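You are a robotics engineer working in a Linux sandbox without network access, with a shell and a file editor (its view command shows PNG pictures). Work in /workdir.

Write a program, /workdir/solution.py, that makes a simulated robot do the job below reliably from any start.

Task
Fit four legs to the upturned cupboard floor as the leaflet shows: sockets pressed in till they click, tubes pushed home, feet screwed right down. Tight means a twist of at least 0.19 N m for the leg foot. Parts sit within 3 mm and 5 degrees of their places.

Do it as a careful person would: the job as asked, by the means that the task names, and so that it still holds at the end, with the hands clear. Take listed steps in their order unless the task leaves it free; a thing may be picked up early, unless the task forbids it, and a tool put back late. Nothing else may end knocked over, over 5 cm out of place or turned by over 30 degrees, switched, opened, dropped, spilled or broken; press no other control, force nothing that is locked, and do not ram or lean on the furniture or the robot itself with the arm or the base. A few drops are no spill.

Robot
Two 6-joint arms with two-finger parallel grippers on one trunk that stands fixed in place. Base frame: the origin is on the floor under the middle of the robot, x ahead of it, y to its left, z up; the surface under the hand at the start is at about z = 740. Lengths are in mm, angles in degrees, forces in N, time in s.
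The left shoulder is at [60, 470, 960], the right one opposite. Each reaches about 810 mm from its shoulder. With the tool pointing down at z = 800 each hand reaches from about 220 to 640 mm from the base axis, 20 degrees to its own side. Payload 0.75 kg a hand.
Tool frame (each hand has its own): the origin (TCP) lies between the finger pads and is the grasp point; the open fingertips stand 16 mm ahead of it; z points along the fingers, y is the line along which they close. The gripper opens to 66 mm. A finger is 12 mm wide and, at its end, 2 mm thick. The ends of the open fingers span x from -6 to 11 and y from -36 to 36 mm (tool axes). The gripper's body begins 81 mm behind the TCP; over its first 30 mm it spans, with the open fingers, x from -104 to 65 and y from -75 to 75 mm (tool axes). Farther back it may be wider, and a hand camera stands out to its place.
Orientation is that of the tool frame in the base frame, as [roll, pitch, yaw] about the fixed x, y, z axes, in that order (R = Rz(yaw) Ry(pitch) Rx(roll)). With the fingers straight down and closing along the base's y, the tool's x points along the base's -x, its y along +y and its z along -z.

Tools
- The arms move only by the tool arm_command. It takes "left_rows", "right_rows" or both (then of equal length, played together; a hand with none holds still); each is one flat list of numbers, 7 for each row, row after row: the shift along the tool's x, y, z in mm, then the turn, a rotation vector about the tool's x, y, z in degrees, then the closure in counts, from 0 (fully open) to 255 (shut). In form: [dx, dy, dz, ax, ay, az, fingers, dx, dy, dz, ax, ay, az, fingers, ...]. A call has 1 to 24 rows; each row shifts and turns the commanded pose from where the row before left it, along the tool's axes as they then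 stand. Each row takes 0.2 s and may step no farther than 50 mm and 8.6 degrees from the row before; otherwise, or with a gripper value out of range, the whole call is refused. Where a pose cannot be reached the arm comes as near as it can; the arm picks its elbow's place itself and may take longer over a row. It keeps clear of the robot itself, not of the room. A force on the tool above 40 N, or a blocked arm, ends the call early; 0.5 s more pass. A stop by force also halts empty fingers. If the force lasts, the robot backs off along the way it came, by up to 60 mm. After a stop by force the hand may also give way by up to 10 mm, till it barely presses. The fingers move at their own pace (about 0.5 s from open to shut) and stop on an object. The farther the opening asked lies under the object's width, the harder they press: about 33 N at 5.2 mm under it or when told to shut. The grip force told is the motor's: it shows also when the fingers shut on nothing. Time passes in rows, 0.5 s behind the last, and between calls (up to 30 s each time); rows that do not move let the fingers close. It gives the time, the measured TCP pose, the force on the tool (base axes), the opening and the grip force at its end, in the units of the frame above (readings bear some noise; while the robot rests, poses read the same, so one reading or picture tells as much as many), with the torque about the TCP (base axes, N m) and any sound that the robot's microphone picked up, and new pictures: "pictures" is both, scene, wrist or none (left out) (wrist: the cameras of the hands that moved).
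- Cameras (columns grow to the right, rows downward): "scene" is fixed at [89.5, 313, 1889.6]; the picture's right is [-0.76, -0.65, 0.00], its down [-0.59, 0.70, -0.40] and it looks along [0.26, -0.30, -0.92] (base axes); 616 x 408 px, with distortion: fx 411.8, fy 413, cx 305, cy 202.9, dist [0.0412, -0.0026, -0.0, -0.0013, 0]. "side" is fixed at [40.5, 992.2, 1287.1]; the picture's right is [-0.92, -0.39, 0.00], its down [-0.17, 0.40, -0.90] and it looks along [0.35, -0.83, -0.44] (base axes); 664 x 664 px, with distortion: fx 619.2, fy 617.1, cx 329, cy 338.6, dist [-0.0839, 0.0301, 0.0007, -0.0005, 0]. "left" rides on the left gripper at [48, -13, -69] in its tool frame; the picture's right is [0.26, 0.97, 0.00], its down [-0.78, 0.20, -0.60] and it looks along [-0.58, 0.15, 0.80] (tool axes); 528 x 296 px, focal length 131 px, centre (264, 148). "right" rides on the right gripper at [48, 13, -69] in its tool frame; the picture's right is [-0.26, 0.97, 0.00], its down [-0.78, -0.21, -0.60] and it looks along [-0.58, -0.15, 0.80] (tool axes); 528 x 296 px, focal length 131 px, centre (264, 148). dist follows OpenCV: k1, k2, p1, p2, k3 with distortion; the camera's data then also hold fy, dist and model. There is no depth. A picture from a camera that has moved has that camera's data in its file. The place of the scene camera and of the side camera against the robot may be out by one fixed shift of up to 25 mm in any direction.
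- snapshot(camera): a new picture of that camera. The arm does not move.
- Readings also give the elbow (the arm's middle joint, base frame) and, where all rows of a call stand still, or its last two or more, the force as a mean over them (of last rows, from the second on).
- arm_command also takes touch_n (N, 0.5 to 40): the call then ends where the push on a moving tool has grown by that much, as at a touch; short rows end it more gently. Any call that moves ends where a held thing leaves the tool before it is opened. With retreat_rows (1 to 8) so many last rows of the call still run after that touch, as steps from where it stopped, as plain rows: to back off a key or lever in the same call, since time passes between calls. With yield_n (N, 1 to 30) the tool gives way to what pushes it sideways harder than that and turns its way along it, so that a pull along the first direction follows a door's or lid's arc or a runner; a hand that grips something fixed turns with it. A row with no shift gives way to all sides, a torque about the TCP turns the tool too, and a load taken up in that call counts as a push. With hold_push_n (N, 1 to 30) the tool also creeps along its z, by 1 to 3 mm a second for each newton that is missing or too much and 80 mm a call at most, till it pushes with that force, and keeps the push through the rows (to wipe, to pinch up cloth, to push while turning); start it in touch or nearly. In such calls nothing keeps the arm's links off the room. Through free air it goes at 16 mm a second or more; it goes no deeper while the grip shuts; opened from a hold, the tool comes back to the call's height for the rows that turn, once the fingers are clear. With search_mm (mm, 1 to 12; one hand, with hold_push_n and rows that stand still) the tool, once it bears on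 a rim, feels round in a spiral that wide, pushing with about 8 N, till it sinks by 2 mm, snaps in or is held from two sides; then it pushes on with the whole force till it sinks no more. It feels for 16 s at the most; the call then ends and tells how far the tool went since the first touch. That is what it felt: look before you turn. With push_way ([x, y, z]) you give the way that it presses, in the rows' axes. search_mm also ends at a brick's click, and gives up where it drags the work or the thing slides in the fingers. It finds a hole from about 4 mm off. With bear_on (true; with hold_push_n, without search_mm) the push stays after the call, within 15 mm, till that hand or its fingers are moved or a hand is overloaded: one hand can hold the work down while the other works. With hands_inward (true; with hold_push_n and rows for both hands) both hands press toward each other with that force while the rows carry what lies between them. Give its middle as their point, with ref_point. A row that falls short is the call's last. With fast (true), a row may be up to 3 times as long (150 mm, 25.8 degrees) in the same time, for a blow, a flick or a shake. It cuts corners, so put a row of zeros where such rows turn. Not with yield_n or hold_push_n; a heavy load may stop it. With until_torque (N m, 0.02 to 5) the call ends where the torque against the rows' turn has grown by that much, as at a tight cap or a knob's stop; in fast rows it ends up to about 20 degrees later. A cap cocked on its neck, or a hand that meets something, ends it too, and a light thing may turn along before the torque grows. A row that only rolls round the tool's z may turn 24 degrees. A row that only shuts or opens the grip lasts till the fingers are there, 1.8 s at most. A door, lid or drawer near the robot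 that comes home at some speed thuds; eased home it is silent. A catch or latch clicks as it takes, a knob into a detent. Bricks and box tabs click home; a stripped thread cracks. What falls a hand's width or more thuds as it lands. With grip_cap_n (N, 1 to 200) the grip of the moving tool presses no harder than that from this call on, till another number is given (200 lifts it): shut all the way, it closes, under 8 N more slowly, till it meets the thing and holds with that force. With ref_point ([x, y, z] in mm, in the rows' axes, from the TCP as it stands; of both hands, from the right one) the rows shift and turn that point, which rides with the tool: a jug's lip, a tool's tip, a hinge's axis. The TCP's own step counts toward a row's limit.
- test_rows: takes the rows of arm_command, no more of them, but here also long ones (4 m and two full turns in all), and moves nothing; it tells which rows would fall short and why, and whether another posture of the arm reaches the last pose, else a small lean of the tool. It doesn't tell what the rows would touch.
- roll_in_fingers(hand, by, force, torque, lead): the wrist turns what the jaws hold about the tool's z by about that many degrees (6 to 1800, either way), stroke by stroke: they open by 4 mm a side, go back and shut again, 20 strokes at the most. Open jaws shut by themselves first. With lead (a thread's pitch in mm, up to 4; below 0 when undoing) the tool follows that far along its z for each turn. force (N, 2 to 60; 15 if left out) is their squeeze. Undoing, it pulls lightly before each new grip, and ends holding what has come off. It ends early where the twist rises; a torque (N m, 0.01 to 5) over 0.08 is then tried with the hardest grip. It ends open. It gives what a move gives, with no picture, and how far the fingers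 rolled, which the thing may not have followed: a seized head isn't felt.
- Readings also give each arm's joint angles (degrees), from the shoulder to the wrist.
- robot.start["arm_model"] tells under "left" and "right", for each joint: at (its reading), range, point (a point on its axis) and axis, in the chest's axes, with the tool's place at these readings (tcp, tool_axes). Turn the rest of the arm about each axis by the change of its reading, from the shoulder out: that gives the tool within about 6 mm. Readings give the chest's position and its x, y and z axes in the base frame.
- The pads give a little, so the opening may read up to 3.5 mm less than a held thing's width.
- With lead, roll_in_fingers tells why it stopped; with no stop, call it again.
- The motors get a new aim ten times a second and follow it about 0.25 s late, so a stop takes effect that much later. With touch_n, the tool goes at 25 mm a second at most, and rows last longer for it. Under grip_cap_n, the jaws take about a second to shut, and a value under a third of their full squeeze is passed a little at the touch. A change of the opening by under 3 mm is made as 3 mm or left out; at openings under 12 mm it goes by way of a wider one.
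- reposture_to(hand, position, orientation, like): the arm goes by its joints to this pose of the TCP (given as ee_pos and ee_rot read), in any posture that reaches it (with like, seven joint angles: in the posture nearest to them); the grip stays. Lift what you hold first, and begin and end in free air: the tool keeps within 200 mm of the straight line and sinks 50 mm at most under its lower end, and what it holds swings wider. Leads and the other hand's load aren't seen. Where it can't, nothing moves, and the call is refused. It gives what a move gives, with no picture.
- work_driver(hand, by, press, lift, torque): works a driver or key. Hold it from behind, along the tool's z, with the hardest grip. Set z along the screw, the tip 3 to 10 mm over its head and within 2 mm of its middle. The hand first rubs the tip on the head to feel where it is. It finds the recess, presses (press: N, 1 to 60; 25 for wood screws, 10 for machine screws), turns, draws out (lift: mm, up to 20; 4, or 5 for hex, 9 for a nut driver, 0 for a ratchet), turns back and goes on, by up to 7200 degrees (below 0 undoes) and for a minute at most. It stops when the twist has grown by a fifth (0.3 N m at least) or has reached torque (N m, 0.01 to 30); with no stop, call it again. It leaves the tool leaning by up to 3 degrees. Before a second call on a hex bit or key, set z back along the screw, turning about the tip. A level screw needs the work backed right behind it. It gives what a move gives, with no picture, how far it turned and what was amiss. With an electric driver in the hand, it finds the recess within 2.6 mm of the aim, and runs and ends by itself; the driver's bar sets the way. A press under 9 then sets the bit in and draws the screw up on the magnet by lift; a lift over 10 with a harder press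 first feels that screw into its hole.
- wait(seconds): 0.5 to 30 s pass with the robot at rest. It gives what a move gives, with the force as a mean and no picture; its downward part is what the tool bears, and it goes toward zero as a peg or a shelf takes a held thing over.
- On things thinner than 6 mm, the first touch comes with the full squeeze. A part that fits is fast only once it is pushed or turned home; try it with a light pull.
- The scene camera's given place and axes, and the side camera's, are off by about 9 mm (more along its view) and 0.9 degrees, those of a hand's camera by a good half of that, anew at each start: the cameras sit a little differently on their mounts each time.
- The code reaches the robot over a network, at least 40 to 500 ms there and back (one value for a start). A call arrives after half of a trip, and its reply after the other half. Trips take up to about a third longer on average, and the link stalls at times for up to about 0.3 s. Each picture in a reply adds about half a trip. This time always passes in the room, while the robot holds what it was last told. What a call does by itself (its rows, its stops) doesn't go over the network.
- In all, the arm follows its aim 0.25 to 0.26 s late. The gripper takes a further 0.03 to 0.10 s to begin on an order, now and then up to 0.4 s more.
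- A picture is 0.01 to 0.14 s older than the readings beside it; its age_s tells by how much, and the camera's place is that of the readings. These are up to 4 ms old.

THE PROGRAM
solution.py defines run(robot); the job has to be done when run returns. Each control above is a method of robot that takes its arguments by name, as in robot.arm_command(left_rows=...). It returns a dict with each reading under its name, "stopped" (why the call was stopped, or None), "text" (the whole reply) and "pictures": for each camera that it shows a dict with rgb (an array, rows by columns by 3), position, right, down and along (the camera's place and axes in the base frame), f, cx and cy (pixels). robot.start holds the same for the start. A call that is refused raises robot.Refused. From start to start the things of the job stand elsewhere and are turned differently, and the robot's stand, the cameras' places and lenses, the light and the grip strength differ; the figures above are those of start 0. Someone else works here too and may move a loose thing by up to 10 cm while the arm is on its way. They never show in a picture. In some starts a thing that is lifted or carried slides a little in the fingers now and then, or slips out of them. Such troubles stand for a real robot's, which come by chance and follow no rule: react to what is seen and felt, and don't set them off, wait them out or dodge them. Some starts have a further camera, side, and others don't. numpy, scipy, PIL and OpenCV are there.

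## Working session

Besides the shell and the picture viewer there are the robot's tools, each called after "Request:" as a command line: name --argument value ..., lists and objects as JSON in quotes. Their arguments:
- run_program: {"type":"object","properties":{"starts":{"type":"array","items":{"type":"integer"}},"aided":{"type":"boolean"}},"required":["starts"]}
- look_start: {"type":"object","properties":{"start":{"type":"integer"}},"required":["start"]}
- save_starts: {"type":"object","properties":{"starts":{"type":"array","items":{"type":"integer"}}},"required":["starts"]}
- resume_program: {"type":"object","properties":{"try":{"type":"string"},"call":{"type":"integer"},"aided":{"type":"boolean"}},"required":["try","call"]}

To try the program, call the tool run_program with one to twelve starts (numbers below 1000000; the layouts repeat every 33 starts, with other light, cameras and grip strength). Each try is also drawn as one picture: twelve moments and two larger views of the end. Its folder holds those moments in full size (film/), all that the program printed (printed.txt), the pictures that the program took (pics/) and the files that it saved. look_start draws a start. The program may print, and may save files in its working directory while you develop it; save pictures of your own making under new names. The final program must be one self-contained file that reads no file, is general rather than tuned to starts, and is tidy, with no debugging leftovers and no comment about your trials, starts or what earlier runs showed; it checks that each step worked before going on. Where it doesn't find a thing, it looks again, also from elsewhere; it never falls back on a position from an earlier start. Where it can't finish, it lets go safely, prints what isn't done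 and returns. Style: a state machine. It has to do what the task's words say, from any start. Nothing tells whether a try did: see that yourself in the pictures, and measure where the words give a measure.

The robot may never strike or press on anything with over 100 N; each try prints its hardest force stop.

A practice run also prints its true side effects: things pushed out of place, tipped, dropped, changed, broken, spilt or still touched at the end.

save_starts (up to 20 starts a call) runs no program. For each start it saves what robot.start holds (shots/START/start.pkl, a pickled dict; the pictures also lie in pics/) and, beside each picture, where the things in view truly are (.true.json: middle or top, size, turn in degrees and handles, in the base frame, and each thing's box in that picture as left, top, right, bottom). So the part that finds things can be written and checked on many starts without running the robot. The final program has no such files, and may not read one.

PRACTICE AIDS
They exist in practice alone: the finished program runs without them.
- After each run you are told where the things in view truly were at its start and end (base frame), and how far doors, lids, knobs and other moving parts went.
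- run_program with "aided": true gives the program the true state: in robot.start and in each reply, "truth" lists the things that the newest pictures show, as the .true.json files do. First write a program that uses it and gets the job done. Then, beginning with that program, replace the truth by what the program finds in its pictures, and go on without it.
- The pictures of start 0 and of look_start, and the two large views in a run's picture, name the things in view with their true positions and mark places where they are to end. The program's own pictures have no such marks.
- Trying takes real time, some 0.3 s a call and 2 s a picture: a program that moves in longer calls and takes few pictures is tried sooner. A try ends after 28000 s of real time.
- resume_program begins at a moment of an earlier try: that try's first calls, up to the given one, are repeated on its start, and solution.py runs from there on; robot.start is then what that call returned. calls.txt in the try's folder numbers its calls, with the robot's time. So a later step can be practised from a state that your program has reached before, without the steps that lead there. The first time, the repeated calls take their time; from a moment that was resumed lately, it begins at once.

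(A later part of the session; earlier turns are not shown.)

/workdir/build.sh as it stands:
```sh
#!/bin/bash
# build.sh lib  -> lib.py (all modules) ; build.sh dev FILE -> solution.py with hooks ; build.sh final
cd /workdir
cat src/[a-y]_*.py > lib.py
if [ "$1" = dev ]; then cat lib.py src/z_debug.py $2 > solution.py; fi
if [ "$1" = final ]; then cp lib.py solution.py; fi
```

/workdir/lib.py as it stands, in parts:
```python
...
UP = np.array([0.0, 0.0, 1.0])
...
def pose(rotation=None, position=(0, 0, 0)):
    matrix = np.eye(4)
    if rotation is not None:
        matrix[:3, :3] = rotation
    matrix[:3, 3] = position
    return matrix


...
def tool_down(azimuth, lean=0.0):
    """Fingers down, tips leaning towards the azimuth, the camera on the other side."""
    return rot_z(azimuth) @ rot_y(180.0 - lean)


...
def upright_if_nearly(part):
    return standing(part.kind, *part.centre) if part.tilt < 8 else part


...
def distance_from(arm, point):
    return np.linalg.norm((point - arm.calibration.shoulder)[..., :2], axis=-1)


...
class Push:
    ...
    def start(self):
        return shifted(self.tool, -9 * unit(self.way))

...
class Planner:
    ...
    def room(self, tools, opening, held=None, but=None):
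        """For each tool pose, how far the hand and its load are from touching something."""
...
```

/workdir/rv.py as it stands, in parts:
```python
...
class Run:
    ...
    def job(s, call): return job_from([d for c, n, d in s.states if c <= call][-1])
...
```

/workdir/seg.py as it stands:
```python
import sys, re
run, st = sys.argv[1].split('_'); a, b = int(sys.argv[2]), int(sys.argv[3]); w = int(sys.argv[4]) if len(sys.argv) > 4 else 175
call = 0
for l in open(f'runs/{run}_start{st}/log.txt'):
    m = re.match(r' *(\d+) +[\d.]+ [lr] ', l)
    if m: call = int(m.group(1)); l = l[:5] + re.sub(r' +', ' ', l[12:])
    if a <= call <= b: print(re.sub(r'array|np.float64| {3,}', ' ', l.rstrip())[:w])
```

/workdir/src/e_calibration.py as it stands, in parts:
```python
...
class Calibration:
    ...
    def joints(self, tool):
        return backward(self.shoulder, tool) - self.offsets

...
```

Request:
run_program --starts '[24,25,27,31,1,2,11,13]' --aided true

```text
start 24: the program ran to its end; ended at 1974 s after 1096 calls; force stops 0; side effects: none; picture: runs/044_start24/film.png
truly, at the start (base frame, mm): leg tube middle [287.0, -255.0, 800.0], turned -4.0 degrees; leg tube middle [449.0, -285.0, 800.0], turned 168.0 degrees; leg tube middle [513.0, -330.0, 800.0], turned -90.0 degrees; leg tube middle [625.0, -454.0, 800.0], turned 175.0 degrees; leg socket middle [337.0, 245.0, 763.0], turned -90.0 degrees; leg foot middle [453.0, 384.0, 760.0], turned 162.0 degrees; leg socket middle [425.0, 245.0, 763.0], turned -90.0 degrees; leg foot middle [547.0, 356.0, 760.0], turned -168.0 degrees; leg socket middle [513.0, 245.0, 763.0], turned -90.0 degrees; leg foot middle [387.0, -525.0, 760.0], turned -14.0 degrees; leg socket middle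 [739.0, 209.0, 760.0], turned -56.0 degrees; leg foot middle [495.0, -462.0, 760.0], turned -31.0 degrees; cupboard floor panel middle [460.0, -41.0, 758.0], turned -90.0 degrees; leaflet middle [769.0, -123.0, 873.0], turned -80.0 degrees
truly, at the end (base frame, mm): leg tube middle [381.0, -576.0, 800.0], turned -67.0 degrees; leg tube middle [483.0, -475.0, 800.0], turned 33.0 degrees; leg tube middle [541.0, -435.0, 800.0], turned 63.0 degrees; leg tube middle [625.0, -454.0, 800.0], turned 175.0 degrees; leg socket middle [303.0, 117.0, 766.0], turned -104.0 degrees; leg foot middle [453.0, 384.0, 760.0], turned 162.0 degrees; leg socket middle [303.0, -173.0, 766.0], turned 127.0 degrees; leg foot middle [547.0, 356.0, 760.0], turned -168.0 degrees; leg socket middle [473.0, 117.0, 766.0], turned 165.0 degrees; leg foot middle [531.0, -538.0, 766.0], turned -57.0 degrees; leg socket middle [739.0, 209.0, 760.0], turned -56.0 degrees; leg foot middle [402.0, -455.0, 760.0], turned 91.0 degrees
t387 #202 SET_DOWN: no posture for setting the foot down
no plan foot 180
t490 #257 SET_DOWN: no posture for setting the tube down
t548 #288 SET_DOWN: no posture for setting the tube down
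t603 #319 SET_DOWN: no posture for setting the tube down
toppled at 337 sock(557,489,760.0 t180 y28) foot(531,-538,766.0 t79 y-57) 4
t1773 #951 CHOOSE: no socket can be reached
t1789 #963 CHOOSE: no socket can be reached
t1804 #975 CHOOSE: no socket can be reached
t1819 #987 CHOOSE: no socket can be reached
t1834 #999 CHOOSE: no socket can be reached
t1850 #1011 CHOOSE: no socket can be reached
t1866 #1023 CHOOSE: no socket can be reached
t1882 #1035 CHOOSE: no socket can be reached
t1900 #1047 CHOOSE: no socket can be reached
t1917 #1059 CHOOSE: no socket can be reached
t1935 #1071 CHOOSE: no socket can be reached
t1954 #1083 CHOOSE: no socket can be reached
t1973 #1095 CHOOSE: no socket can be reached
end t1973 calls 1096 legs [1, 1, 1, 0]

start 25: the program ran to its end; ended at 2036 s after 1041 calls; force stops 0; side effects: leg tube1 is still touched; picture: runs/044_start25/film.png
truly, at the start (base frame, mm): leg tube middle [287.0, -280.0, 800.0], turned -90.0 degrees; leg tube middle [375.0, -280.0, 800.0], turned -90.0 degrees; leg tube middle [463.0, -280.0, 800.0], turned -90.0 degrees; leg tube middle [591.0, -104.0, 800.0], turned 64.0 degrees; leg socket middle [287.0, 295.0, 763.0], turned -90.0 degrees; leg foot middle [429.0, 484.0, 760.0], turned -8.0 degrees; leg socket middle [375.0, 295.0, 763.0], turned -90.0 degrees; leg foot middle [318.0, 417.0, 760.0], turned 131.0 degrees; leg socket middle [464.0, 395.0, 760.0], turned 151.0 degrees; leg foot middle [538.0, -385.0, 760.0], turned 2.0 degrees; leg socket middle [641.0, 332.0, 760.0], turned 6.0 degrees; leg foot middle [376.0, -407.0, 760.0], turned -132.0 degrees; cupboard floor panel middle [410.0, 9.0, 758.0], turned -90.0 degrees
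truly, at the end (base frame, mm): leg tube middle [325.0, -58.0, 956.0], turned -44.0 degrees; leg tube middle [326.0, -125.0, 823.0], turned -110.0 degrees; leg tube middle [326.0, 166.0, 823.0], turned -64.0 degrees; leg tube middle [496.0, 166.0, 823.0], turned 3.0 degrees; leg socket middle [326.0, 166.0, 766.0], turned -105.0 degrees; leg foot middle [526.0, 524.0, 766.0], turned -113.0 degrees; leg socket middle [496.0, 166.0, 766.0], turned 165.0 degrees; leg foot middle [318.0, 417.0, 760.0], turned 131.0 degrees; leg socket middle [496.0, -124.0, 767.0], turned 105.0 degrees; leg foot middle [538.0, -385.0, 760.0], turned 2.0 degrees; leg socket middle [326.0, -124.0, 765.0], turned -33.0 degrees; leg foot middle [376.0, -407.0, 760.0], turned -132.0 degrees; cupboard floor panel middle [411.0, 10.0, 758.0], turned -90.0 degrees; leaflet middle [770.0, -45.0, 873.0], turned -83.0 degrees
no plan socket 111
no plan socket 180
t387 #183 SET_DOWN: no posture for setting the tube down
t447 #215 SET_DOWN: no posture for setting the tube down
toppled at 259 tube(513,-501,757.0 t90 y-49) foot(526,524,766.0 t79 y-113) 2
t1930 #968 SET_DOWN: no posture for setting the tube down
t1942 #974 RECOVER: there is no place for the tube
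t1950 #980 RECOVER: there is no place for the tube
t1959 #986 RECOVER: there is no place for the tube
t1967 #992 RECOVER: there is no place for the tube
t1976 #998 RECOVER: there is no place for the tube
t1984 #1004 RECOVER: there is no place for the tube
t1992 #1010 RECOVER: there is no place for the tube
t2001 #1016 RECOVER: there is no place for the tube
t2009 #1022 RECOVER: there is no place for the tube
t2017 #1028 RECOVER: there is no place for the tube
t2025 #1034 RECOVER: there is no place for the tube
t2034 #1040 RECOVER: there is no place for the tube
end t2034 calls 1041 legs [2, 2, 2, 1]

start 27: the program ran to its end; ended at 3419 s after 1764 calls; force stops 8, the hardest at 46 N; side effects: none; picture: runs/044_start27/film.png
truly, at the start (base frame, mm): leg tube middle [294.0, -164.0, 800.0], turned -104.0 degrees; leg tube middle [469.0, -390.0, 800.0], turned 174.0 degrees; leg tube middle [555.0, -328.0, 800.0], turned 38.0 degrees; leg tube middle [674.0, -302.0, 800.0], turned 51.0 degrees; leg socket middle [337.0, 345.0, 763.0], turned -90.0 degrees; leg foot middle [657.0, 477.0, 760.0], turned -78.0 degrees; leg socket middle [425.0, 345.0, 763.0], turned -90.0 degrees; leg foot middle [529.0, 508.0, 760.0], turned 11.0 degrees; leg socket middle [513.0, 345.0, 763.0], turned -90.0 degrees; leg foot middle [649.0, -115.0, 760.0], turned 112.0 degrees; leg socket middle [752.0, 314.0, 760.0], turned -151.0 degrees; leg foot middle [421.0, -316.0, 760.0], turned -30.0 degrees; cupboard floor panel middle [460.0, 59.0, 758.0], turned -90.0 degrees
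truly, at the end (base frame, mm): leg tube middle [375.0, -74.0, 823.0], turned -4.0 degrees; leg tube middle [538.0, 220.0, 823.0], turned 15.0 degrees; leg tube middle [545.0, -70.0, 823.0], turned -142.0 degrees; leg tube middle [368.0, 216.0, 823.0], turned 143.0 degrees; leg socket middle [369.0, 216.0, 765.0], turned -105.0 degrees; leg foot middle [368.0, 216.0, 878.0], turned -77.0 degrees; leg socket middle [546.0, -70.0, 765.0], turned -84.0 degrees; leg foot middle [538.0, 220.0, 878.0], turned -70.0 degrees; leg socket middle [539.0, 220.0, 765.0], turned 152.0 degrees; leg foot middle [375.0, -74.0, 878.0], turned 178.0 degrees; leg socket middle [376.0, -74.0, 765.0], turned 134.0 degrees; leg foot middle [545.0, -70.0, 878.0], turned -164.0 degrees
no plan foot 180
toppled at 236 tube(457,-372,757.0 t90 y-121) sock(520,618,760.0 t180 y83) foot(566,-453,766.0 t79 y-43) 0
end t3418 calls 1764 legs [3, 3, 3, 3]

start 31: the program ran to its end; ended at 506 s after 242 calls; force stops 0; side effects: none; picture: runs/044_start31/film.png
truly, at the start (base frame, mm): leg tube middle [294.0, -177.0, 800.0], turned -13.0 degrees; leg tube middle [425.0, -280.0, 800.0], turned -90.0 degrees; leg tube middle [513.0, -280.0, 800.0], turned -90.0 degrees; leg tube middle [560.0, -366.0, 800.0], turned 69.0 degrees; leg socket middle [337.0, 295.0, 763.0], turned -90.0 degrees; leg foot middle [417.0, 437.0, 760.0], turned 129.0 degrees; leg socket middle [425.0, 295.0, 763.0], turned -90.0 degrees; leg foot middle [524.0, 466.0, 760.0], turned -5.0 degrees; leg socket middle [513.0, 295.0, 763.0], turned -90.0 degrees; leg foot middle [325.0, -385.0, 760.0], turned 100.0 degrees; leg socket middle [722.0, 324.0, 760.0], turned 41.0 degrees; leg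 foot middle [470.0, -374.0, 760.0], turned -90.0 degrees; cupboard floor panel middle [460.0, 9.0, 758.0], turned -90.0 degrees
truly, at the end (base frame, mm): 
no plan foot 180
t call last):
  File "solution.py", line 2574, in dev_run
    body(job, state) if body else job.run(state)
    ~~~~^^^^^^^^^^^^
  File "solution.py", line 2600, in body
    T = _things(job.robot.snapshot(camera='scene')); print('toppled at', DEV.calls, ' '.join(_fmt(t) for t in T if t['tilt'] > 35 and 'leg' in t['name']), len(job.troubles))
                                                                                                              ^
TypeError: 'NoneType' object is not iterable

start 1: the program ran to its end; ended at 2676 s after 1464 calls; force stops 8, the hardest at 44 N; side effects: none; picture: runs/044_start1/film.png
truly, at the start (base frame, mm): leg tube middle [283.0, -311.0, 800.0], turned 32.0 degrees; leg tube middle [425.0, -230.0, 800.0], turned -90.0 degrees; leg tube middle [534.0, -279.0, 800.0], turned -70.0 degrees; leg tube middle [721.0, -264.0, 800.0], turned 58.0 degrees; leg socket middle [337.0, 345.0, 763.0], turned -90.0 degrees; leg foot middle [352.0, 467.0, 760.0], turned 147.0 degrees; leg socket middle [425.0, 345.0, 763.0], turned -90.0 degrees; leg foot middle [446.0, 534.0, 760.0], turned -31.0 degrees; leg socket middle [513.0, 345.0, 763.0], turned -90.0 degrees; leg foot middle [640.0, -332.0, 760.0], turned 1.0 degrees; leg socket middle [716.0, 357.0, 760.0], turned -82.0 degrees; leg foot middle [416.0, -336.0, 760.0], turned 109.0 degrees; cupboard floor panel middle [460.0, 59.0, 758.0], turned -90.0 degrees; leaflet middle [750.0, 19.0, 873.0], turned -100.0 degrees
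truly, at the end (base frame, mm): leg tube middle [380.0, 211.0, 823.0], turned -67.0 degrees; leg tube middle [550.0, 217.0, 823.0], turned -12.0 degrees; leg tube middle [560.0, -73.0, 823.0], turned 87.0 degrees; leg tube middle [390.0, -79.0, 823.0], turned 85.0 degrees; leg socket middle [380.0, 211.0, 765.0], turned -105.0 degrees; leg foot middle [380.0, 211.0, 878.0], turned -161.0 degrees; leg socket middle [550.0, 217.0, 765.0], turned 150.0 degrees; leg foot middle [550.0, 217.0, 878.0], turned -101.0 degrees; leg socket middle [561.0, -73.0, 765.0], turned 130.0 degrees; leg foot middle [390.0, -79.0, 878.0], turned 130.0 degrees; leg socket middle [391.0, -79.0, 765.0], turned -162.0 degrees; leg foot middle [560.0, -73.0, 878.0], turned -83.0 degrees
no plan socket 180
toppled at 239 tube(523,-396,757.0 t90 y-32) foot(504,586,766.0 t79 y-117) 0
t1266 #677 CHOOSE: no loose tube is in sight
end t2675 calls 1464 legs [3, 3, 3, 3]

start 2: the program ran to its end; ended at 2543 s after 1439 calls; force stops 8, the hardest at 42 N; side effects: none; picture: runs/044_start2/film.png
truly, at the start (base frame, mm): leg tube middle [291.0, -207.0, 800.0], turned -18.0 degrees; leg tube middle [425.0, -230.0, 800.0], turned -90.0 degrees; leg tube middle [539.0, -361.0, 800.0], turned -48.0 degrees; leg tube middle [707.0, -259.0, 800.0], turned 148.0 degrees; leg socket middle [368.0, 433.0, 760.0], turned 25.0 degrees; leg foot middle [566.0, 489.0, 760.0], turned 74.0 degrees; leg socket middle [425.0, 345.0, 763.0], turned -90.0 degrees; leg foot middle [733.0, 380.0, 760.0], turned 149.0 degrees; leg socket middle [513.0, 345.0, 763.0], turned -90.0 degrees; leg foot middle [327.0, -402.0, 760.0], turned -100.0 degrees; leg socket middle [601.0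, 345.0, 763.0], turned -90.0 degrees; leg foot middle [447.0, -445.0, 760.0], turned 143.0 degrees; cupboard floor panel middle [460.0, 59.0, 758.0], turned -90.0 degrees
truly, at the end (base frame, mm): leg tube middle [545.0, 217.0, 823.0], turned 21.0 degrees; leg tube middle [551.0, -73.0, 823.0], turned -76.0 degrees; leg tube middle [381.0, -76.0, 823.0], turned -126.0 degrees; leg tube middle [375.0, 213.0, 823.0], turned -87.0 degrees; leg socket middle [376.0, 214.0, 765.0], turned -5.0 degrees; leg foot middle [545.0, 217.0, 878.0], turned 6.0 degrees; leg socket middle [551.0, -73.0, 765.0], turned -95.0 degrees; leg foot middle [375.0, 213.0, 878.0], turned 152.0 degrees; leg socket middle [381.0, -76.0, 765.0], turned -137.0 degrees; leg foot middle [381.0, -76.0, 878.0], turned -1.0 degrees; leg socket middle [546.0, 217.0, 765.0], turned 149.0 degrees; leg foot middle [551.0, -73.0, 878.0], turned -36.0 degrees
no plan socket 111
t270 #142 PICK: no free way for the right hand
t364 #194 SET_DOWN: no posture for setting the tube down
t418 #226 SET_DOWN: no posture for setting the tube down
t432 #234 SET_DOWN: stopped in row 1 (right hand): the held thing left the tool; the commanded pose is now the
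t474 #260 SET_DOWN: no posture for setting the tube down
toppled at 279 tube(442,21,775.0 t90 y1) foot(526,-464,765.0 t79 y-96) 5
end t2543 calls 1439 legs [3, 3, 3, 3]

start 11: the program ran to its end; ended at 1304 s after 701 calls; force stops 0; side effects: leg tube2 is still touched; picture: runs/044_start11/film.png
truly, at the start (base frame, mm): leg tube middle [287.0, -306.0, 800.0], turned 121.0 degrees; leg tube middle [451.0, -328.0, 800.0], turned 120.0 degrees; leg tube middle [489.0, -234.0, 800.0], turned 92.0 degrees; leg tube middle [666.0, -313.0, 800.0], turned -75.0 degrees; leg socket middle [337.0, 295.0, 763.0], turned -90.0 degrees; leg foot middle [367.0, 481.0, 760.0], turned -90.0 degrees; leg socket middle [425.0, 295.0, 763.0], turned -90.0 degrees; leg foot middle [567.0, 470.0, 760.0], turned -21.0 degrees; leg socket middle [528.0, 379.0, 760.0], turned -92.0 degrees; leg foot middle [576.0, -405.0, 760.0], turned 100.0 degrees; leg socket middle [657.0, 300.0, 761.0], turned 59.0 degrees; leg foot middle [481.0, -447.0, 760.0], turned 58.0 degrees; cupboard floor panel middle [460.0, 9.0, 758.0], turned -90.0 degrees
truly, at the end (base frame, mm): leg tube middle [318.0, -131.0, 823.0], turned 151.0 degrees; leg tube middle [321.0, -59.0, 949.0], turned 98.0 degrees; leg tube middle [488.0, -126.0, 823.0], turned -164.0 degrees; leg tube middle [308.0, 157.0, 823.0], turned -21.0 degrees; leg socket middle [308.0, 158.0, 765.0], turned -120.0 degrees; leg foot middle [367.0, 481.0, 760.0], turned -90.0 degrees; leg socket middle [318.0, -132.0, 766.0], turned -139.0 degrees; leg foot middle [567.0, 470.0, 760.0], turned -21.0 degrees; leg socket middle [478.0, 164.0, 766.0], turned 148.0 degrees; leg foot middle [576.0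, -405.0, 760.0], turned 100.0 degrees; leg socket middle [488.0, -126.0, 766.0], turned 60.0 degrees; leg foot middle [517.0, -541.0, 766.0], turned 43.0 degrees; cupboard floor panel middle [398.0, 5.0, 758.0], turned -88.0 degrees
no plan socket 111
no plan socket 180
no plan foot 180
toppled at 187 tube(476,-386,757.0 t90 y147) foot(517,-541,766.0 t79 y43) 0
t1204 #628 SET_DOWN: no posture for setting the tube down
t1215 #634 RECOVER: there is no place for the tube
t1223 #640 RECOVER: there is no place for the tube
t1231 #646 RECOVER: there is no place for the tube
t1239 #652 RECOVER: there is no place for the tube
t1247 #658 RECOVER: there is no place for the tube
t1255 #664 RECOVER: there is no place for the tube
t1263 #670 RECOVER: there is no place for the tube
t1270 #676 RECOVER: there is no place for the tube
t1278 #682 RECOVER: there is no place for the tube
t1287 #688 RECOVER: there is no place for the tube
t1294 #694 RECOVER: there is no place for the tube
t1302 #700 RECOVER: there is no place for the tube
end t1302 calls 701 legs [2, 2, 1, 2]

start 13: the program ran to its end; ended at 6459 s after 3084 calls; force stops 0; side effects: leg tube3 is still touched; picture: runs/044_start13/film.png
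truly, at the start (base frame, mm): leg tube middle [283.0, -228.0, 800.0], turned 2.0 degrees; leg tube middle [425.0, -230.0, 800.0], turned -90.0 degrees; leg tube middle [513.0, -230.0, 800.0], turned -90.0 degrees; leg tube middle [638.0, -108.0, 800.0], turned -168.0 degrees; leg socket middle [317.0, 458.0, 760.0], turned 92.0 degrees; leg foot middle [455.0, 571.0, 760.0], turned 130.0 degrees; leg socket middle [425.0, 345.0, 763.0], turned -90.0 degrees; leg foot middle [765.0, 308.0, 760.0], turned 155.0 degrees; leg socket middle [513.0, 345.0, 763.0], turned -90.0 degrees; leg foot middle [443.0, -405.0, 760.0], turned 106.0 degrees; leg socket middle [540.0, 467.0, 760.0], turned -135.0 degrees; leg foot middle [553.0, -317.0, 760.0], turned 66.0 degrees; cupboard floor panel middle [460.0, 59.0, 758.0], turned -90.0 degrees
truly, at the end (base frame, mm): leg tube middle [273.0, -61.0, 823.0], turned 18.0 degrees; leg tube middle [444.0, -63.0, 823.0], turned 34.0 degrees; leg tube middle [326.0, 70.0, 982.0], turned 163.0 degrees; leg tube middle [446.0, 228.0, 823.0], turned 147.0 degrees; leg socket middle [273.0, -62.0, 765.0], turned 108.0 degrees; leg foot middle [446.0, 594.0, 766.0], turned 52.0 degrees; leg socket middle [276.0, 228.0, 766.0], turned -119.0 degrees; leg foot middle [765.0, 308.0, 760.0], turned 155.0 degrees; leg socket middle [443.0, -63.0, 766.0], turned -148.0 degrees; leg foot middle [443.0, -405.0, 760.0], turned 106.0 degrees; leg socket middle [446.0, 227.0, 766.0], turned 90.0 degrees; leg foot middle [553.0, -317.0, 760.0], turned 66.0 degrees; cupboard floor panel middle [359.0, 72.0, 758.0], turned -90.0 degrees
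t349 #157 PICK: stopped in row 6 (left hand): the held thing left the tool; the commanded pose is now the 
no plan socket 111
t464 #210 SET_DOWN: no posture for setting the tube down
toppled at 253 tube(533,-525,757.0 t90 y-49) foot(446,594,766.0 t79 y52) 2
t6343 #3010 SET_DOWN: no posture for setting the tube down
t6357 #3017 RECOVER: there is no place for the tube
t6366 #3023 RECOVER: there is no place for the tube
t6375 #3029 RECOVER: there is no place for the tube
t6384 #3035 RECOVER: there is no place for the tube
t6393 #3041 RECOVER: there is no place for the tube
t6402 #3047 RECOVER: there is no place for the tube
t6411 #3053 RECOVER: there is no place for the tube
t6420 #3059 RECOVER: there is no place for the tube
t6430 #3065 RECOVER: there is no place for the tube
t6439 #3071 RECOVER: there is no place for the tube
t6448 #3077 RECOVER: there is no place for the tube
t6457 #3083 RECOVER: there is no place for the tube
end t6457 calls 3084 legs [1, 2, 2, 2]
```

```bash
cd /workdir && for s in 25 11; do echo "--- $s"; grep "=== PICK\|!!!\|=== FIT" runs/044_start$s/log.txt | cut -c1-140 | awk '/tube/||/!!!/||/FIT/' | uniq -f6 | head -40; done; echo "--- 13"; grep "=== PICK" runs/044_start13/log.txt | cut -c1-140 | awk '/tube/' | head -30
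```

```text
--- 25
=== PICK call 165 t 348 right tube(475.6,-271.7,798.2 t0.0) pitch -45 open 54 -> tube(540.0,-500.0,757.0 t90.0)
!!! TROUBLE no posture for setting the tube down
=== PICK call 201 t 422 right tube(388.1,-272.7,799.0 t0.0) pitch -45 open 54 -> tube(540.0,-500.0,757.0 t90.0)
!!! TROUBLE no posture for setting the tube down
=== PICK call 232 t 479 right tube(299.1,-274.2,800.1 t0.0) pitch -45 open 54 -> tube(540.0,-500.0,757.0 t90.0)
=== FIT call 317 t 639 
=== PICK call 624 t 1263 right tube(422.1,-79.6,815.5 t0.0) pitch 0 open 54 -> tube(380.0,-520.0,800.0 t0.0)
=== FIT call 672 t 1358 
=== PICK call 743 t 1508 left tube(338.8,-18.6,816.8 t0.0) pitch 0 open 54 -> tube(400.0,80.0,818.0 t0.0)
=== FIT call 787 t 1592 
=== PICK call 810 t 1635 left tube(401.7,79.0,816.3 t0.0) pitch 0 open 54 -> hole 0
=== FIT call 828 t 1668 
=== PICK call 851 t 1709 right tube(377.5,-521.5,800.7 t0.0) pitch 0 open 54 -> hole 1
=== FIT call 867 t 1738 
=== PICK call 889 t 1778 right tube(601.7,-93.4,798.6 t0.0) pitch 30 open 54 -> tube(380.0,60.0,818.0 t0.0)
=== PICK call 914 t 1825 left tube(380.2,63.0,816.5 t0.0) pitch 0 open 54 -> hole 2
=== FIT call 930 t 1856 
=== PICK call 951 t 1894 right tube(524.3,-491.5,759.1 t86.4) pitch 70 open 54 -> tube(520.0,-500.0,757.0 t90.0)
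!!! TROUBLE no posture for setting the tube down
!!! TROUBLE there is no place for the tube
--- 11
=== PICK call 160 t 336 right tube(453.1,-324.3,798.4 t0.0) pitch -45 open 54 -> tube(480.0,-380.0,757.0 t90.0)
=== FIT call 262 t 533 
=== PICK call 451 t 883 right tube(490.9,-229.8,798.8 t0.0) pitch 0 open 54 -> hole 3
=== FIT call 464 t 908 
=== PICK call 488 t 955 right tube(288.4,-305.1,799.8 t0.0) pitch 0 open 54 -> hole 1
=== FIT call 501 t 978 
=== PICK call 528 t 1023 right tube(668.5,-309.4,798.0 t0.0) pitch 30 open 54 -> tube(380.0,60.0,818.0 t0.0)
=== PICK call 557 t 1079 left tube(380.9,64.9,817.1 t0.0) pitch 0 open 54 -> hole 0
=== FIT call 575 t 1110 
=== PICK call 597 t 1146 right tube(499.0,-326.0,774.0 t98.3) pitch 100 open 50 -> tube(400.0,-520.0,757.0 t90.0)
=== PICK call 608 t 1166 right tube(478.3,-382.4,757.0 t92.6) pitch -120 open 50 -> tube(480.0,-380.0,757.0 t90.0)
!!! TROUBLE no posture for setting the tube down
!!! TROUBLE there is no place for the tube
--- 13
=== PICK call 194 t 428 right tube(427.7,-226.4,797.7 t0.0) pitch -45 open 54 -> tube(560.0,-440.0,757.0 t90.0)
=== PICK call 228 t 504 right tube(514.3,-226.3,799.4 t0.0) pitch -45 open 54 -> tube(540.0,-520.0,757.0 t90.0)
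=== PICK call 2846 t 6015 right tube(287.5,-222.0,800.6 t0.0) pitch 0 open 54 -> hole 1
=== PICK call 2883 t 6088 right tube(561.9,-440.1,799.9 t0.0) pitch 0 open 54 -> hole 3
=== PICK call 2925 t 6168 right tube(642.0,-100.0,801.0 t0.0) pitch 38 open 54 -> tube(400.0,80.0,818.0 t0.0)
=== PICK call 2953 t 6226 left tube(401.3,85.4,817.3 t0.0) pitch 0 open 54 -> hole 2
=== PICK call 2994 t 6308 right tube(535.9,-519.6,759.8 t97.8) pitch 100 open 50 -> tube(540.0,-480.0,757.0 t90.0)
```

```bash
cd /workdir && cat > t44.py <<'E'
from rv import *
r = Run('044_start24'); job = r.job(951); w = job.world
part = upright_if_nearly([p for p in w.loose if p.kind == 'socket'][0]); arm = job.arms[0]
print(part.centre, part.tilt, distance_from(arm, part.centre), [l.frame[:3,3] for l in w.leaflets], w.panel[:3,3], arm.calibration.shoulder)
print(start(24)['arm_model']['left']['range'])
for pitch in (45, 50, 55, 58, 62):
    out = []
    for s in np.arange(0, 360, 5):
        t = part.frame @ pose(tool_down(s, pitch), UP * 19); q = arm.calibration.joints(t)
        if q[1] < 73 and q[2] > 20: out.append((int(s), round(q[1], 1), round(q[4]), round(job.planner.room([t], 58, but=part)[0], 1)))
    print(pitch, [tuple(map(float, o)) for o in out])
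E
./build.sh lib; python3 t44.py; cat src/e_calibration.py
```

```text
[743.49 199.08 758.  ] 0.00011459665254114654 735.4335536852444 [array([ 669.69, -147.66,  740.  ])] [389.38 -34.23 758.  ] [ 59.77 469.98 957.5 ]


# ---------------------------------------------------------------------------------------------
# Calibration of an arm and its camera
# ---------------------------------------------------------------------------------------------

class Calibration:
    """Joint offsets, the shoulder's shift and the camera's seat, which the readings do not tell."""

    SPREAD = np.array([1, 1, 1, 3, 3, 3, 5, 5, 3, 0.6, 0.6, 0.6, 6, 6, 6], float)

    def __init__(self, shoulder, mount, values=None):
        self.given_shoulder, self.given_mount = shoulder, mount
        self.values = np.zeros(15) if values is None else values
        self.offsets = self.values[:6]
        self.shoulder = shoulder + self.values[6:9]
        self.mount = pose(from_rotvec(self.values[9:12]) @ mount[:3, :3], mount[:3, 3] + self.values[12:])

    def tool(self, q):
        return forward(self.shoulder, q + self.offsets)

    def joints(self, tool):
        return backward(self.shoulder, tool) - self.offsets

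    def camera(self, q):
        return self.tool(q) @ self.mount

    def varied(self, values):
        return Calibration(self.given_shoulder, self.given_mount, values)

    def raised(self, height):
        return self.varied(self.values + height * np.eye(15)[8])


def fit_calibration(calibration, sightings, panel, panel_spread):
    """The calibration and panel pose that explain sightings (joints, camera pose, Fit) of the panel."""
    play = np.diag([0.15, 0.15, 0.15, 0.6, 0.6, 0.6]) ** 2
    weights = [np.linalg.cholesky(np.linalg.inv(np.linalg.inv(fit.information + 1e-3 * np.eye(6)) + play)).T
               for _, _, fit in sightings]
    spread = np.r_[Calibration.SPREAD, panel_spread]

    def unpack(x):
        return calibration.varied(x[:15]), panel @ flat_pose(x[15], x[16], 0.0, x[17])

    def mismatches(x):
        model, frame = unpack(x)
        rows = []
        for (q, camera, fit), weight in zip(sightings, weights):
            motion = camera @ inverse(model.camera(q)) @ frame @ inverse(fit.frame)
            pivot = np.array([*camera[:2, 3], BOARD_Z])
            turn = np.degrees(cv2.Rodrigues(motion[:3, :3])[0].ravel())
            rows.append(weight @ np.r_[turn, transform(motion, pivot) - pivot])
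        return np.array(rows)

    x, trust = np.r_[calibration.values, 0, 0, 0], np.ones(len(sightings))
    for _ in range(5):
        x = least_squares(lambda v: np.r_[(mismatches(v) * trust[:, None]).ravel(), v / spread], x, max_nfev=3).x
        sizes = np.linalg.norm(mismatches(x), axis=1)
        trust = 1 / np.sqrt(1 + (sizes / 3) ** 4)
    return (*unpack(x), int(np.sum(sizes < 5)))


def calibrate(calibration, shots, panel, panel_spread):
    """Calibrates an arm from shots (joints, picture) of the panel; also tells how many agree."""
    agreeing = 0
    for rough in (True, False, False):
        sightings = []
        for q, picture in shots:
            view = View(picture, calibration.camera(q))
            view.block_hand(calibration.tool(q), FULL_OPENING, 5.0 if rough else 1.5)
            fit = align_panel(view, panel, 40) if rough else align_panel(view, panel, 0, tight=0.2)
            if fit.found > 50 and fit.share > 0.5:
                sightings.append((q, view.camera, fit))
        if len(sightings) < 4:
            return calibration, panel, 0
        calibration, panel, agreeing = fit_calibration(calibration, sightings, panel, panel_spread)
    return calibration, panel, agreeingTraceback (most recent call last):
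  File "/workdir/t44.py", line 5, in <module>
    print(start(24)['arm_model']['left']['range'])
          ^^^^^
NameError: name 'start' is not defined. Did you mean: 'Part'?
```

```bash
cd /workdir && sed -i 's/^from rv import \*/from tr import *\nfrom rv import */' t44.py && python3 t44.py; echo "--- 13"; grep "===" runs/044_start13/log.txt | cut -c1-140 | sed -n '30,62p'; grep -c "=== " runs/044_start13/log.txt; grep "=== " runs/044_start13/log.txt | awk '{print $2}' | sort | uniq -c
```

```text
[743.49 199.08 758.  ] 0.00011459665254114654 735.4335536852444 [array([ 669.69, -147.66,  740.  ])] [389.38 -34.23 758.  ] [ 59.77 469.98 957.5 ]
[[-175.0, 175.0], [-104.0, 70.0], [0.0, 0.0], [2.0, 178.0], [-175.0, 175.0], [-105.0, 126.0], [-175.0, 175.0]]
45 [(335.0, 72.3, 32.0, 13.2), (340.0, 72.2, 31.0, 15.7), (345.0, 72.7, 33.0, 15.8)]
50 [(320.0, 72.9, 32.0, 9.1), (325.0, 70.9, 27.0, 7.6), (330.0, 69.7, 23.0, 6.7), (335.0, 69.1, 21.0, 6.4), (340.0, 69.0, 21.0, 10.0), (345.0, 69.4, 22.0, 10.2), (350.0, 70.4, 25.0, 12.3), (355.0, 72.1, 30.0, 11.9)]
55 [(0.0, 72.3, 30.0, 6.1), (320.0, 70.8, 26.0, 6.0), (325.0, 69.1, 20.0, 4.0), (330.0, 68.1, 15.0, 2.7), (335.0, 67.5, 12.0, 2.4), (340.0, 67.4, 11.0, 6.1), (345.0, 67.8, 14.0, 6.0), (350.0, 68.7, 18.0, 6.5), (355.0, 70.1, 24.0, 6.2)]
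58 [(0.0, 71.6, 27.0, 0.8), (315.0, 72.6, 30.0, 2.5), (320.0, 70.2, 23.0, 0.9), (325.0, 68.7, 17.0, 0.5), (330.0, 67.6, 12.0, 0.5), (335.0, 67.1, 7.0, 0.5), (340.0, 67.0, 6.0, 0.8), (345.0, 67.4, 10.0, 0.6), (350.0, 68.2, 15.0, 1.5), (355.0, 69.6, 21.0, 1.0)]
62 [(0.0, 71.3, 26.0, -4.2), (315.0, 72.2, 28.0, -0.9), (320.0, 70.0, 22.0, -4.4), (325.0, 68.5, 16.0, -6.6), (330.0, 67.5, 11.0, -6.8), (335.0, 67.0, 5.0, -6.8), (340.0, 66.9, 4.0, -4.3), (345.0, 67.3, 9.0, -5.3), (350.0, 68.1, 14.0, -2.5), (355.0, 69.4, 20.0, -3.6)]
--- 13
=== CHOOSE call 461 t 992 
=== PICK call 461 t 992 left sock(447.5,601.7,760.3 t29.1) pitch -30 open 60 -> sock(380.0,-40.0,778.5 t0.0)
=== SURVEY call 470 t 1010 
=== CHOOSE call 511 t 1088 
=== PICK call 511 t 1088 left sock(447.6,599.9,759.4 t37.2) pitch 0 open 60 -> sock(380.0,0.0,778.5 t0.0)
=== SURVEY call 522 t 1119 
=== CHOOSE call 561 t 1192 
=== PICK call 561 t 1192 left sock(445.9,600.8,759.8 t32.5) pitch 0 open 60 -> sock(380.0,0.0,778.5 t0.0)
=== SURVEY call 576 t 1232 
=== CHOOSE call 613 t 1301 
=== PICK call 613 t 1301 left sock(445.3,594.8,760.7 t42.6) pitch 15 open 60 -> sock(380.0,-20.0,778.5 t0.0)
=== SURVEY call 628 t 1341 
=== CHOOSE call 669 t 1418 
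=== PICK call 669 t 1418 left sock(447.7,599.9,759.2 t38.6) pitch 30 open 60 -> sock(380.0,-40.0,778.5 t0.0)
=== SURVEY call 680 t 1449 
=== CHOOSE call 719 t 1521 
=== PICK call 719 t 1521 left sock(446.9,601.5,759.3 t31.2) pitch 30 open 60 -> sock(380.0,-40.0,778.5 t0.0)
=== SURVEY call 734 t 1562 
=== CHOOSE call 771 t 1632 
=== PICK call 771 t 1632 left sock(445.6,598.5,759.4 t23.7) pitch 15 open 60 -> sock(380.0,-20.0,778.5 t0.0)
=== SURVEY call 782 t 1664 
=== CHOOSE call 823 t 1741 
=== PICK call 823 t 1741 left sock(448.9,601.7,759.2 t36.0) pitch 0 open 60 -> sock(380.0,0.0,778.5 t0.0)
=== SURVEY call 838 t 1782 
=== CHOOSE call 877 t 1854 
=== PICK call 877 t 1854 left sock(447.7,601.7,761.3 t30.2) pitch -30 open 60 -> sock(380.0,-40.0,778.5 t0.0)
=== SURVEY call 889 t 1888 
=== CHOOSE call 926 t 1958 
=== PICK call 926 t 1958 left sock(446.1,599.2,759.1 t24.2) pitch -15 open 60 -> sock(380.0,-20.0,778.5 t0.0)
=== SURVEY call 937 t 1988 
=== CHOOSE call 978 t 2065 
=== PICK call 978 t 2065 left sock(444.1,598.8,763.0 t28.5) pitch -15 open 60 -> sock(380.0,-20.0,778.5 t0.0)
=== SURVEY call 989 t 2095 
199
     58 CHOOSE
      7 FIT
     62 PICK
      1 PREPARE
     14 RECOVER
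      8 SET_DOWN
      1 SLIDE
     48 SURVEY
```

```bash
cd /workdir && python3 seg.py 044_25 951 975 190; python3 seg.py 044_11 597 629 190 | grep -v "advance<\|trim<"
```

```text
 951 l advance<let_go P 503.2 173.8 907.7 z -0.8 0.1 q6 102 F 1.9 -0.8 -4.7 M -0.05 e [ 0.0 -2.2 -0.5 -0.0 -0.3 0.0] g 53.2
=== CHOOSE call 951 t 1894
=== PICK call 951 t 1894 right tube(524.3,-491.5,759.1 t86.4) pitch 70 open 54 -> tube(520.0,-500.0,757.0 t90.0)
 952 l travel<park P 83.3 211.4 1060.3 z 3.0 0.0 q6 1 F 2.1 -6.1 2.5 M -0.12 e [-0.6 -1.5 0.4 0.3 -0.0 -0.5] g 53.2
 953 l anchor<park P 82.2 214.7 1059.3 z 3.0 0.1 q6 1 F 1.1 -6.1 2.7 M -0.10 e [-0.4 -0.9 -0.2 0.3 -0.0 -0.3] g 53.2
 954 r anchor<take_over P 61.1 -201.3 1061.6 z -2.5 4.8 q6 -0 F 0.5 1.0 -0.6 M 0.06 e [ 0.1 -0.4 -0.7 -0.1 0.0 0.0] g 54.0
 955 r rest<open P 61.1 -201.3 1061.6 z -2.5 4.8 q6 -0 F 0.1 0.6 0.3 M 0.02 e [ 0.1 -0.4 -0.7 -0.1 0.0 0.0] g 54.0
 956 r travel<go P 564.1 -448.5 820.5 z -11.5 -11.5 q6 -40 F -12.0 -0.8 1.2 M -0.13 e [ 0.3 -0.4 -0.1 -0.2 -0.9 0.1] g 54.0
 957 r look<approach P 564.4 -448.5 820.5 z -11.4 -11.4 q6 -40 F -11.5 -1.4 1.6 M -0.11 e [ 0.3 -0.4 -0.1 -0.3 -0.8 0.2] g 54.0
 TRUE
 find_parts 0.2s tube(530.2,-492.7,757.0 t96.8)
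 958 r hook<settle P 559.7 -448.9 785.7 z -10.9 -11.8 q6 -39 F 1.9 -0.4 2.7 M 0.06 e [-0.2 -0.4 -0.2 -0.3 -0.0 0.2] g 54.0
 959 r hook<settle P 561.0 -452.3 789.7 z -11.0 -11.8 q6 -39 F 0.0 0.7 2.6 M 0.03 e [-0.2 -0.6 -0.0 -0.2 0.1 0.4] g 54.0
 960 r look<pick P 560.8 -452.4 789.5 z -11.0 -11.8 q6 -39 F -0.1 0.4 2.5 M 0.04 e [-0.2 -0.6 -0.1 -0.2 0.2 0.4] g 54.0
 TRUE tube(513,-501,757.0 t90 y-49)
 align_part tube(528.0,-493.7,757.8 t87.6) 48 0.59
 961 r hook<settle P 564.5 -456.5 787.3 z -11.3 -11.9 q6 -40 F -4.6 -1.3 1.4 M 0.06 e [-0.3 -0.4 -0.4 0.0 0.1 0.4] g 54.0
 962 r trim<settle P 564.5 -457.0 786.7 z -11.4 -11.8 q6 -40 F -6.5 -0.3 2.5 M 0.05 e [-0.2 -0.5 -0.3 -0.1 -0.3 0.5] g 54.0
 963 r advance<advance_to P 565.7 -458.3 781.2 z -10.9 -11.7 q6 -40 F 2.1 1.2 2.4 M 0.07 e [-0.2 -0.5 0.1 -0.2 -0.2 0.5] g 54.0
 964 r advance<advance_to P 563.1 -458.5 773.7 z -10.9 -11.6 q6 -39 F 0.7 0.0 2.1 M 0.06 e [-0.3 -0.3 -0.3 -0.3 0.0 0.4] g 54.0
 965 r advance<advance_to P 561.7 -460.6 766.4 z -10.9 -11.6 q6 -39 F 1.6 -0.8 2.4 M 0.05 e [-0.2 -0.3 -0.3 -0.3 0.1 0.4] g 54.0
 966 r advance<advance_to P 560.7 -461.6 759.4 z -11.0 -11.7 q6 -39 F 2.6 0.2 2.4 M 0.06 e [-0.3 -0.5 -0.1 -0.2 -0.1 0.4] g 54.0
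 967 r shut<grip P 558.4 -462.8 757.1 z -11.2 -11.8 q6 -39 F -0.7 0.4 2.6 M -0.02 e [-0.2 -0.4 -0.7 -0.1 0.3 -0.0] g 32.0
 968 r advance<pick P 556.2 -462.8 783.4 z -12.1 -11.8 q6 -40 F 5.3 1.1 -4.9 M -0.08 e [-0.2 -2.1 -0.4 0.0 0.1 -0.3] g 32.0
=== SET_DOWN call 968 t 1930
!!! TROUBLE no posture for setting the tube down
=== RECOVER call 968 t 1930
 969 r relax<get_clear P 557.9 -462.7 783.5 z -11.6 -11.7 q6 -40 F 2.5 0.1 -0.2 M 0.06 e [ 0.1 -1.0 -0.8 0.0 0.3 0.2] g 32.0
 970 r rest<get_clear P 557.9 -462.7 783.5 z -11.6 -11.7 q6 -40 F 2.2 -0.1 -1.1 M 0.05 e [ 0.1 -1.0 -0.8 0.0 0.3 0.2] g 32.0
 971 r travel<get_clear P 553.1 -462.8 811.8 z -13.1 -11.9 q6 -41 F 0.5 0.7 -4.6 M -0.06 e [-0.1 -2.1 -0.6 0.0 -0.1 -0.2] g 32.0
 972 r anchor<get_clear P 553.2 -462.8 812.1 z -13.0 -11.8 q6 -41 F 3.3 1.0 -4.1 M -0.11 e [-0.0 -2.1 -0.6 -0.0 -0.0 -0.1] g 32.0
 973 r travel<go P 357.2 -22.0 970.6 z 7.7 11.2 q6 -0 F 7.0 9.7 0.3 M 0.09 e [ 0.1 -2.1 0.0 0.3 -0.4 0.2] g 32.0
 974 r look<look_at P 357.1 -22.1 970.7 z 7.6 11.2 q6 -0 F 7.0 9.7 0.4 M 0.14 e [ 0.2 -2.1 -0.0 0.2 -0.5 0.2] g 32.0
 TRUE tube(326,-58,950.0 t121 y-44) pane(411,10,758.0 t0 y-90)
 see_panel 0.4s ( ([418.2,  28.2, 756.5]),  ([0.1, 0.0, 0.9]))
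!!! TROUBLE there is no place for the tube
=== RECOVER call 974 t 1942
 975 r relax<get_clear P 356.2 -22.8 970.2 z 7.5 11.0 q6 -0 F -0.4 -2.1 -0.5 M -0.02 e [-0.0 -0.8 -0.5 0.0 -0.1 -0.0] g 32.0
=== CHOOSE call 597 t 1146
=== PICK call 597 t 1146 right tube(499.0,-326.0,774.0 t98.3) pitch 100 open 50 -> tube(400.0,-520.0,757.0 t90.0)
 598 l travel<park P 75.8 213.1 1059.4 z 1.4 0.1 q6 1 F 2.3 -6.3 2.8 M -0.06 e [-0.3 -1.4 0.3 0.0 0.1 -0.3] g 53.0
 599 l anchor<park P 75.5 215.3 1059.7 z 1.4 0.1 q6 0 F 1.5 -6.0 2.5 M -0.10 e [-0.2 -0.9 -0.0 0.0 -0.0 -0.1] g 53.0
 600 r anchor<take_over P 60.3 -217.5 1062.0 z -5.0 1.2 q6 -0 F 0.2 0.6 -0.3 M 0.02 e [ 0.2 -0.3 -0.6 -0.0 0.1 0.1] g 53.8
 601 r rest<open P 60.0 -217.3 1062.1 z -5.1 1.2 q6 -0 F -0.2 -1.0 -0.9 M 0.03 e [ 0.2 -0.3 -0.6 -0.1 0.0 0.1] g 49.9
 602 r travel<go P 450.2 -348.3 835.5 z 25.8 -12.8 q6 4 F 0.1 0.6 2.0 M -0.15 e [-0.4 0.0 -0.0 -0.7 -0.3 0.5] g 49.9
 603 r look<approach P 450.1 -348.4 835.4 z 25.8 -12.8 q6 4 F 0.5 1.4 2.8 M -0.18 e [-0.3 0.0 -0.1 -0.7 -0.3 0.4] g 49.9
 TRUE tube(476,-386,757.0 t90 y147) pane(398,5,758.0 t0 y-88)
 find_parts 0.5s tube(479.8,-383.4,754.9 t91.5) foot(580.3,-401.8,759.0 t0.7)
 604 r travel<go P 510.7 -371.0 959.7 z -4.9 13.7 q6 -18 F -10.8 -0.7 -1.7 M -0.07 e [-0.4 -0.3 -1.2 0.3 0.1 -0.3] g 49.9
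 605 r rest<open P 511.0 -370.5 959.9 z -4.9 13.8 q6 -18 F -10.9 -1.1 -2.0 M -0.09 e [-0.4 -0.4 -1.0 0.2 0.0 -0.3] g 65.8
 606 r look<look_at P 511.2 -370.6 960.0 z -4.9 13.8 q6 -18 F -7.5 -0.5 -0.9 M -0.13 e [-0.4 -0.4 -0.9 0.2 -0.0 -0.3] g 65.8
 TRUE tube(476,-386,757.0 t90 y147) pane(398,5,758.0 t0 y-88)
 607 r travel<go P 483.8 -279.3 958.7 z 4.7 -14.0 q6 11 F 5.4 2.7 1.4 M 0.05 e [ 0.1 -1.0 -0.3 -0.1 0.1 0.1] g 65.8
 608 r look<look_at P 483.8 -279.5 958.7 z 4.7 -14.0 q6 11 F 5.1 2.5 1.7 M 0.07 e [ 0.1 -1.0 -0.4 -0.1 0.2 0.1] g 65.8
 TRUE pane(398,5,758.0 t0 y-88)
 see_panel 0.2s ( ([398.5,  18.4, 758.0]),  ([ 0.1, -0.0,  2.1]))
 find_parts 1.0s foot(578.8,-401.8,758.9 t1.3) tube(478.3,-382.4,757.0 t92.6) foot(521.0,-539.8,764.5 t76.8)
=== CHOOSE call 608 t 1166
=== PICK call 608 t 1166 right tube(478.3,-382.4,757.0 t92.6) pitch -120 open 50 -> tube(480.0,-380.0,757.0 t90.0)
 609 r anchor<take_over P 483.5 -279.6 958.5 z 4.6 -14.0 q6 11 F 3.7 0.9 2.3 M 0.10 e [ 0.1 -1.0 -0.4 -0.1 0.1 0.1] g 65.8
 610 r rest<open P 483.5 -279.4 958.0 z 4.7 -14.0 q6 11 F 6.5 3.7 1.9 M 0.04 e [ 0.1 -0.9 -0.6 -0.1 0.3 0.1] g 49.9
 611 r travel<go P 514.7 -320.1 807.1 z -14.3 -22.3 q6 -35 F -13.1 -5.3 2.9 M 0.00 e [-0.2 -0.7 -0.9 0.0 0.3 -0.2] g 49.9
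 612 r look<approach P 514.8 -320.0 807.1 z -14.3 -22.3 q6 -35 F -12.8 -5.8 1.7 M -0.02 e [-0.3 -0.7 -0.9 -0.0 0.2 -0.2] g 49.9
 TRUE pane(398,5,758.0 t0 y-88)
 find_parts 0.6s foot(578.5,-401.5,759.6 t1.3) tube(478.1,-383.7,756.4 t79.8)
 613 r travel<go P 489.8 -430.5 952.8 z -3.7 14.1 q6 -20 F 11.1 0.2 0.2 M 0.12 e [-0.2 -1.8 -0.2 0.4 0.3 0.1] g 49.9
 614 r rest<open P 489.5 -430.3 953.1 z -3.8 14.2 q6 -20 F 7.5 0.2 -0.7 M 0.14 e [-0.2 -1.8 -0.1 0.3 0.1 0.1] g 65.8
 615 r look<look_at P 489.5 -430.4 953.1 z -3.8 14.2 q6 -20 F 6.8 0.4 -0.9 M 0.10 e [-0.2 -1.8 -0.1 0.3 0.1 0.1] g 65.8
 TRUE tube(476,-386,757.0 t90 y147)
 616 r travel<go P 468.0 -333.8 954.4 z 2.6 -14.3 q6 13 F 6.9 3.7 -0.6 M 0.10 e [ 0.1 -1.5 -0.4 -0.4 0.3 0.3] g 65.8
 617 r look<look_at P 468.0 -333.9 954.5 z 2.6 -14.3 q6 13 F 6.6 3.1 -0.7 M 0.12 e [ 0.1 -1.4 -0.4 -0.4 0.3 0.3] g 65.8
 TRUE tube(476,-386,757.0 t90 y147) pane(398,5,758.0 t0 y-88)
 see_panel 0.2s ( ([398.1,  18.6, 756.7]),  ([ 0.0, -0.1,  2.1]))
 find_parts 1.1s foot(578.4,-401.7,758.9 t2.0) foot(521.0,-539.3,764.9 t76.9) tube(478.2,-383.0,755.9 t90.0)
 618 r travel<go P 513.5 -319.9 809.2 z -14.3 -22.2 q6 -35 F -11.6 -4.4 1.2 M -0.04 e [-0.3 -0.2 -1.4 -0.1 0.3 -0.4] g 65.8
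 619 r hook<settle P 513.1 -331.4 778.7 z -16.0 -23.9 q6 -34 F -4.3 -2.1 3.7 M 0.08 e [-0.3 -0.5 -0.5 -0.2 0.1 0.1] g 65.8
 620 r look<pick P 513.1 -331.5 778.6 z -16.0 -23.9 q6 -34 F -4.0 -1.3 2.8 M 0.02 e [-0.3 -0.5 -0.5 -0.2 0.1 0.1] g 65.8
 TRUE tube(476,-386,757.0 t90 y147) pane(398,5,758.0 t0 y-88)
 align_part tube(477.6,-384.0,757.6 t90.2) 86 0.83
 621 r hook<settle P 511.3 -333.7 781.4 z -15.6 -23.9 q6 -34 F 4.3 3.0 1.6 M 0.08 e [-0.2 -0.5 -0.8 -0.2 0.5 0.1] g 65.8
 627 r shut<grip P 499.3 -345.8 757.1 z -16.9 -23.9 q6 -33 F -4.3 -1.5 2.8 M -0.13 e [-0.2 -0.6 -0.6 0.0 -0.0 0.1] g 32.2
=== SET_DOWN call 628 t 1204
!!! TROUBLE no posture for setting the tube down
=== RECOVER call 628 t 1204
 629 r relax<get_clear P 500.6 -345.4 786.2 z -17.2 -24.0 q6 -34 F -7.3 -4.0 0.7 M -0.01 e [ 0.1 -1.1 -0.6 -0.1 -0.0 -0.2] g 32.2
```

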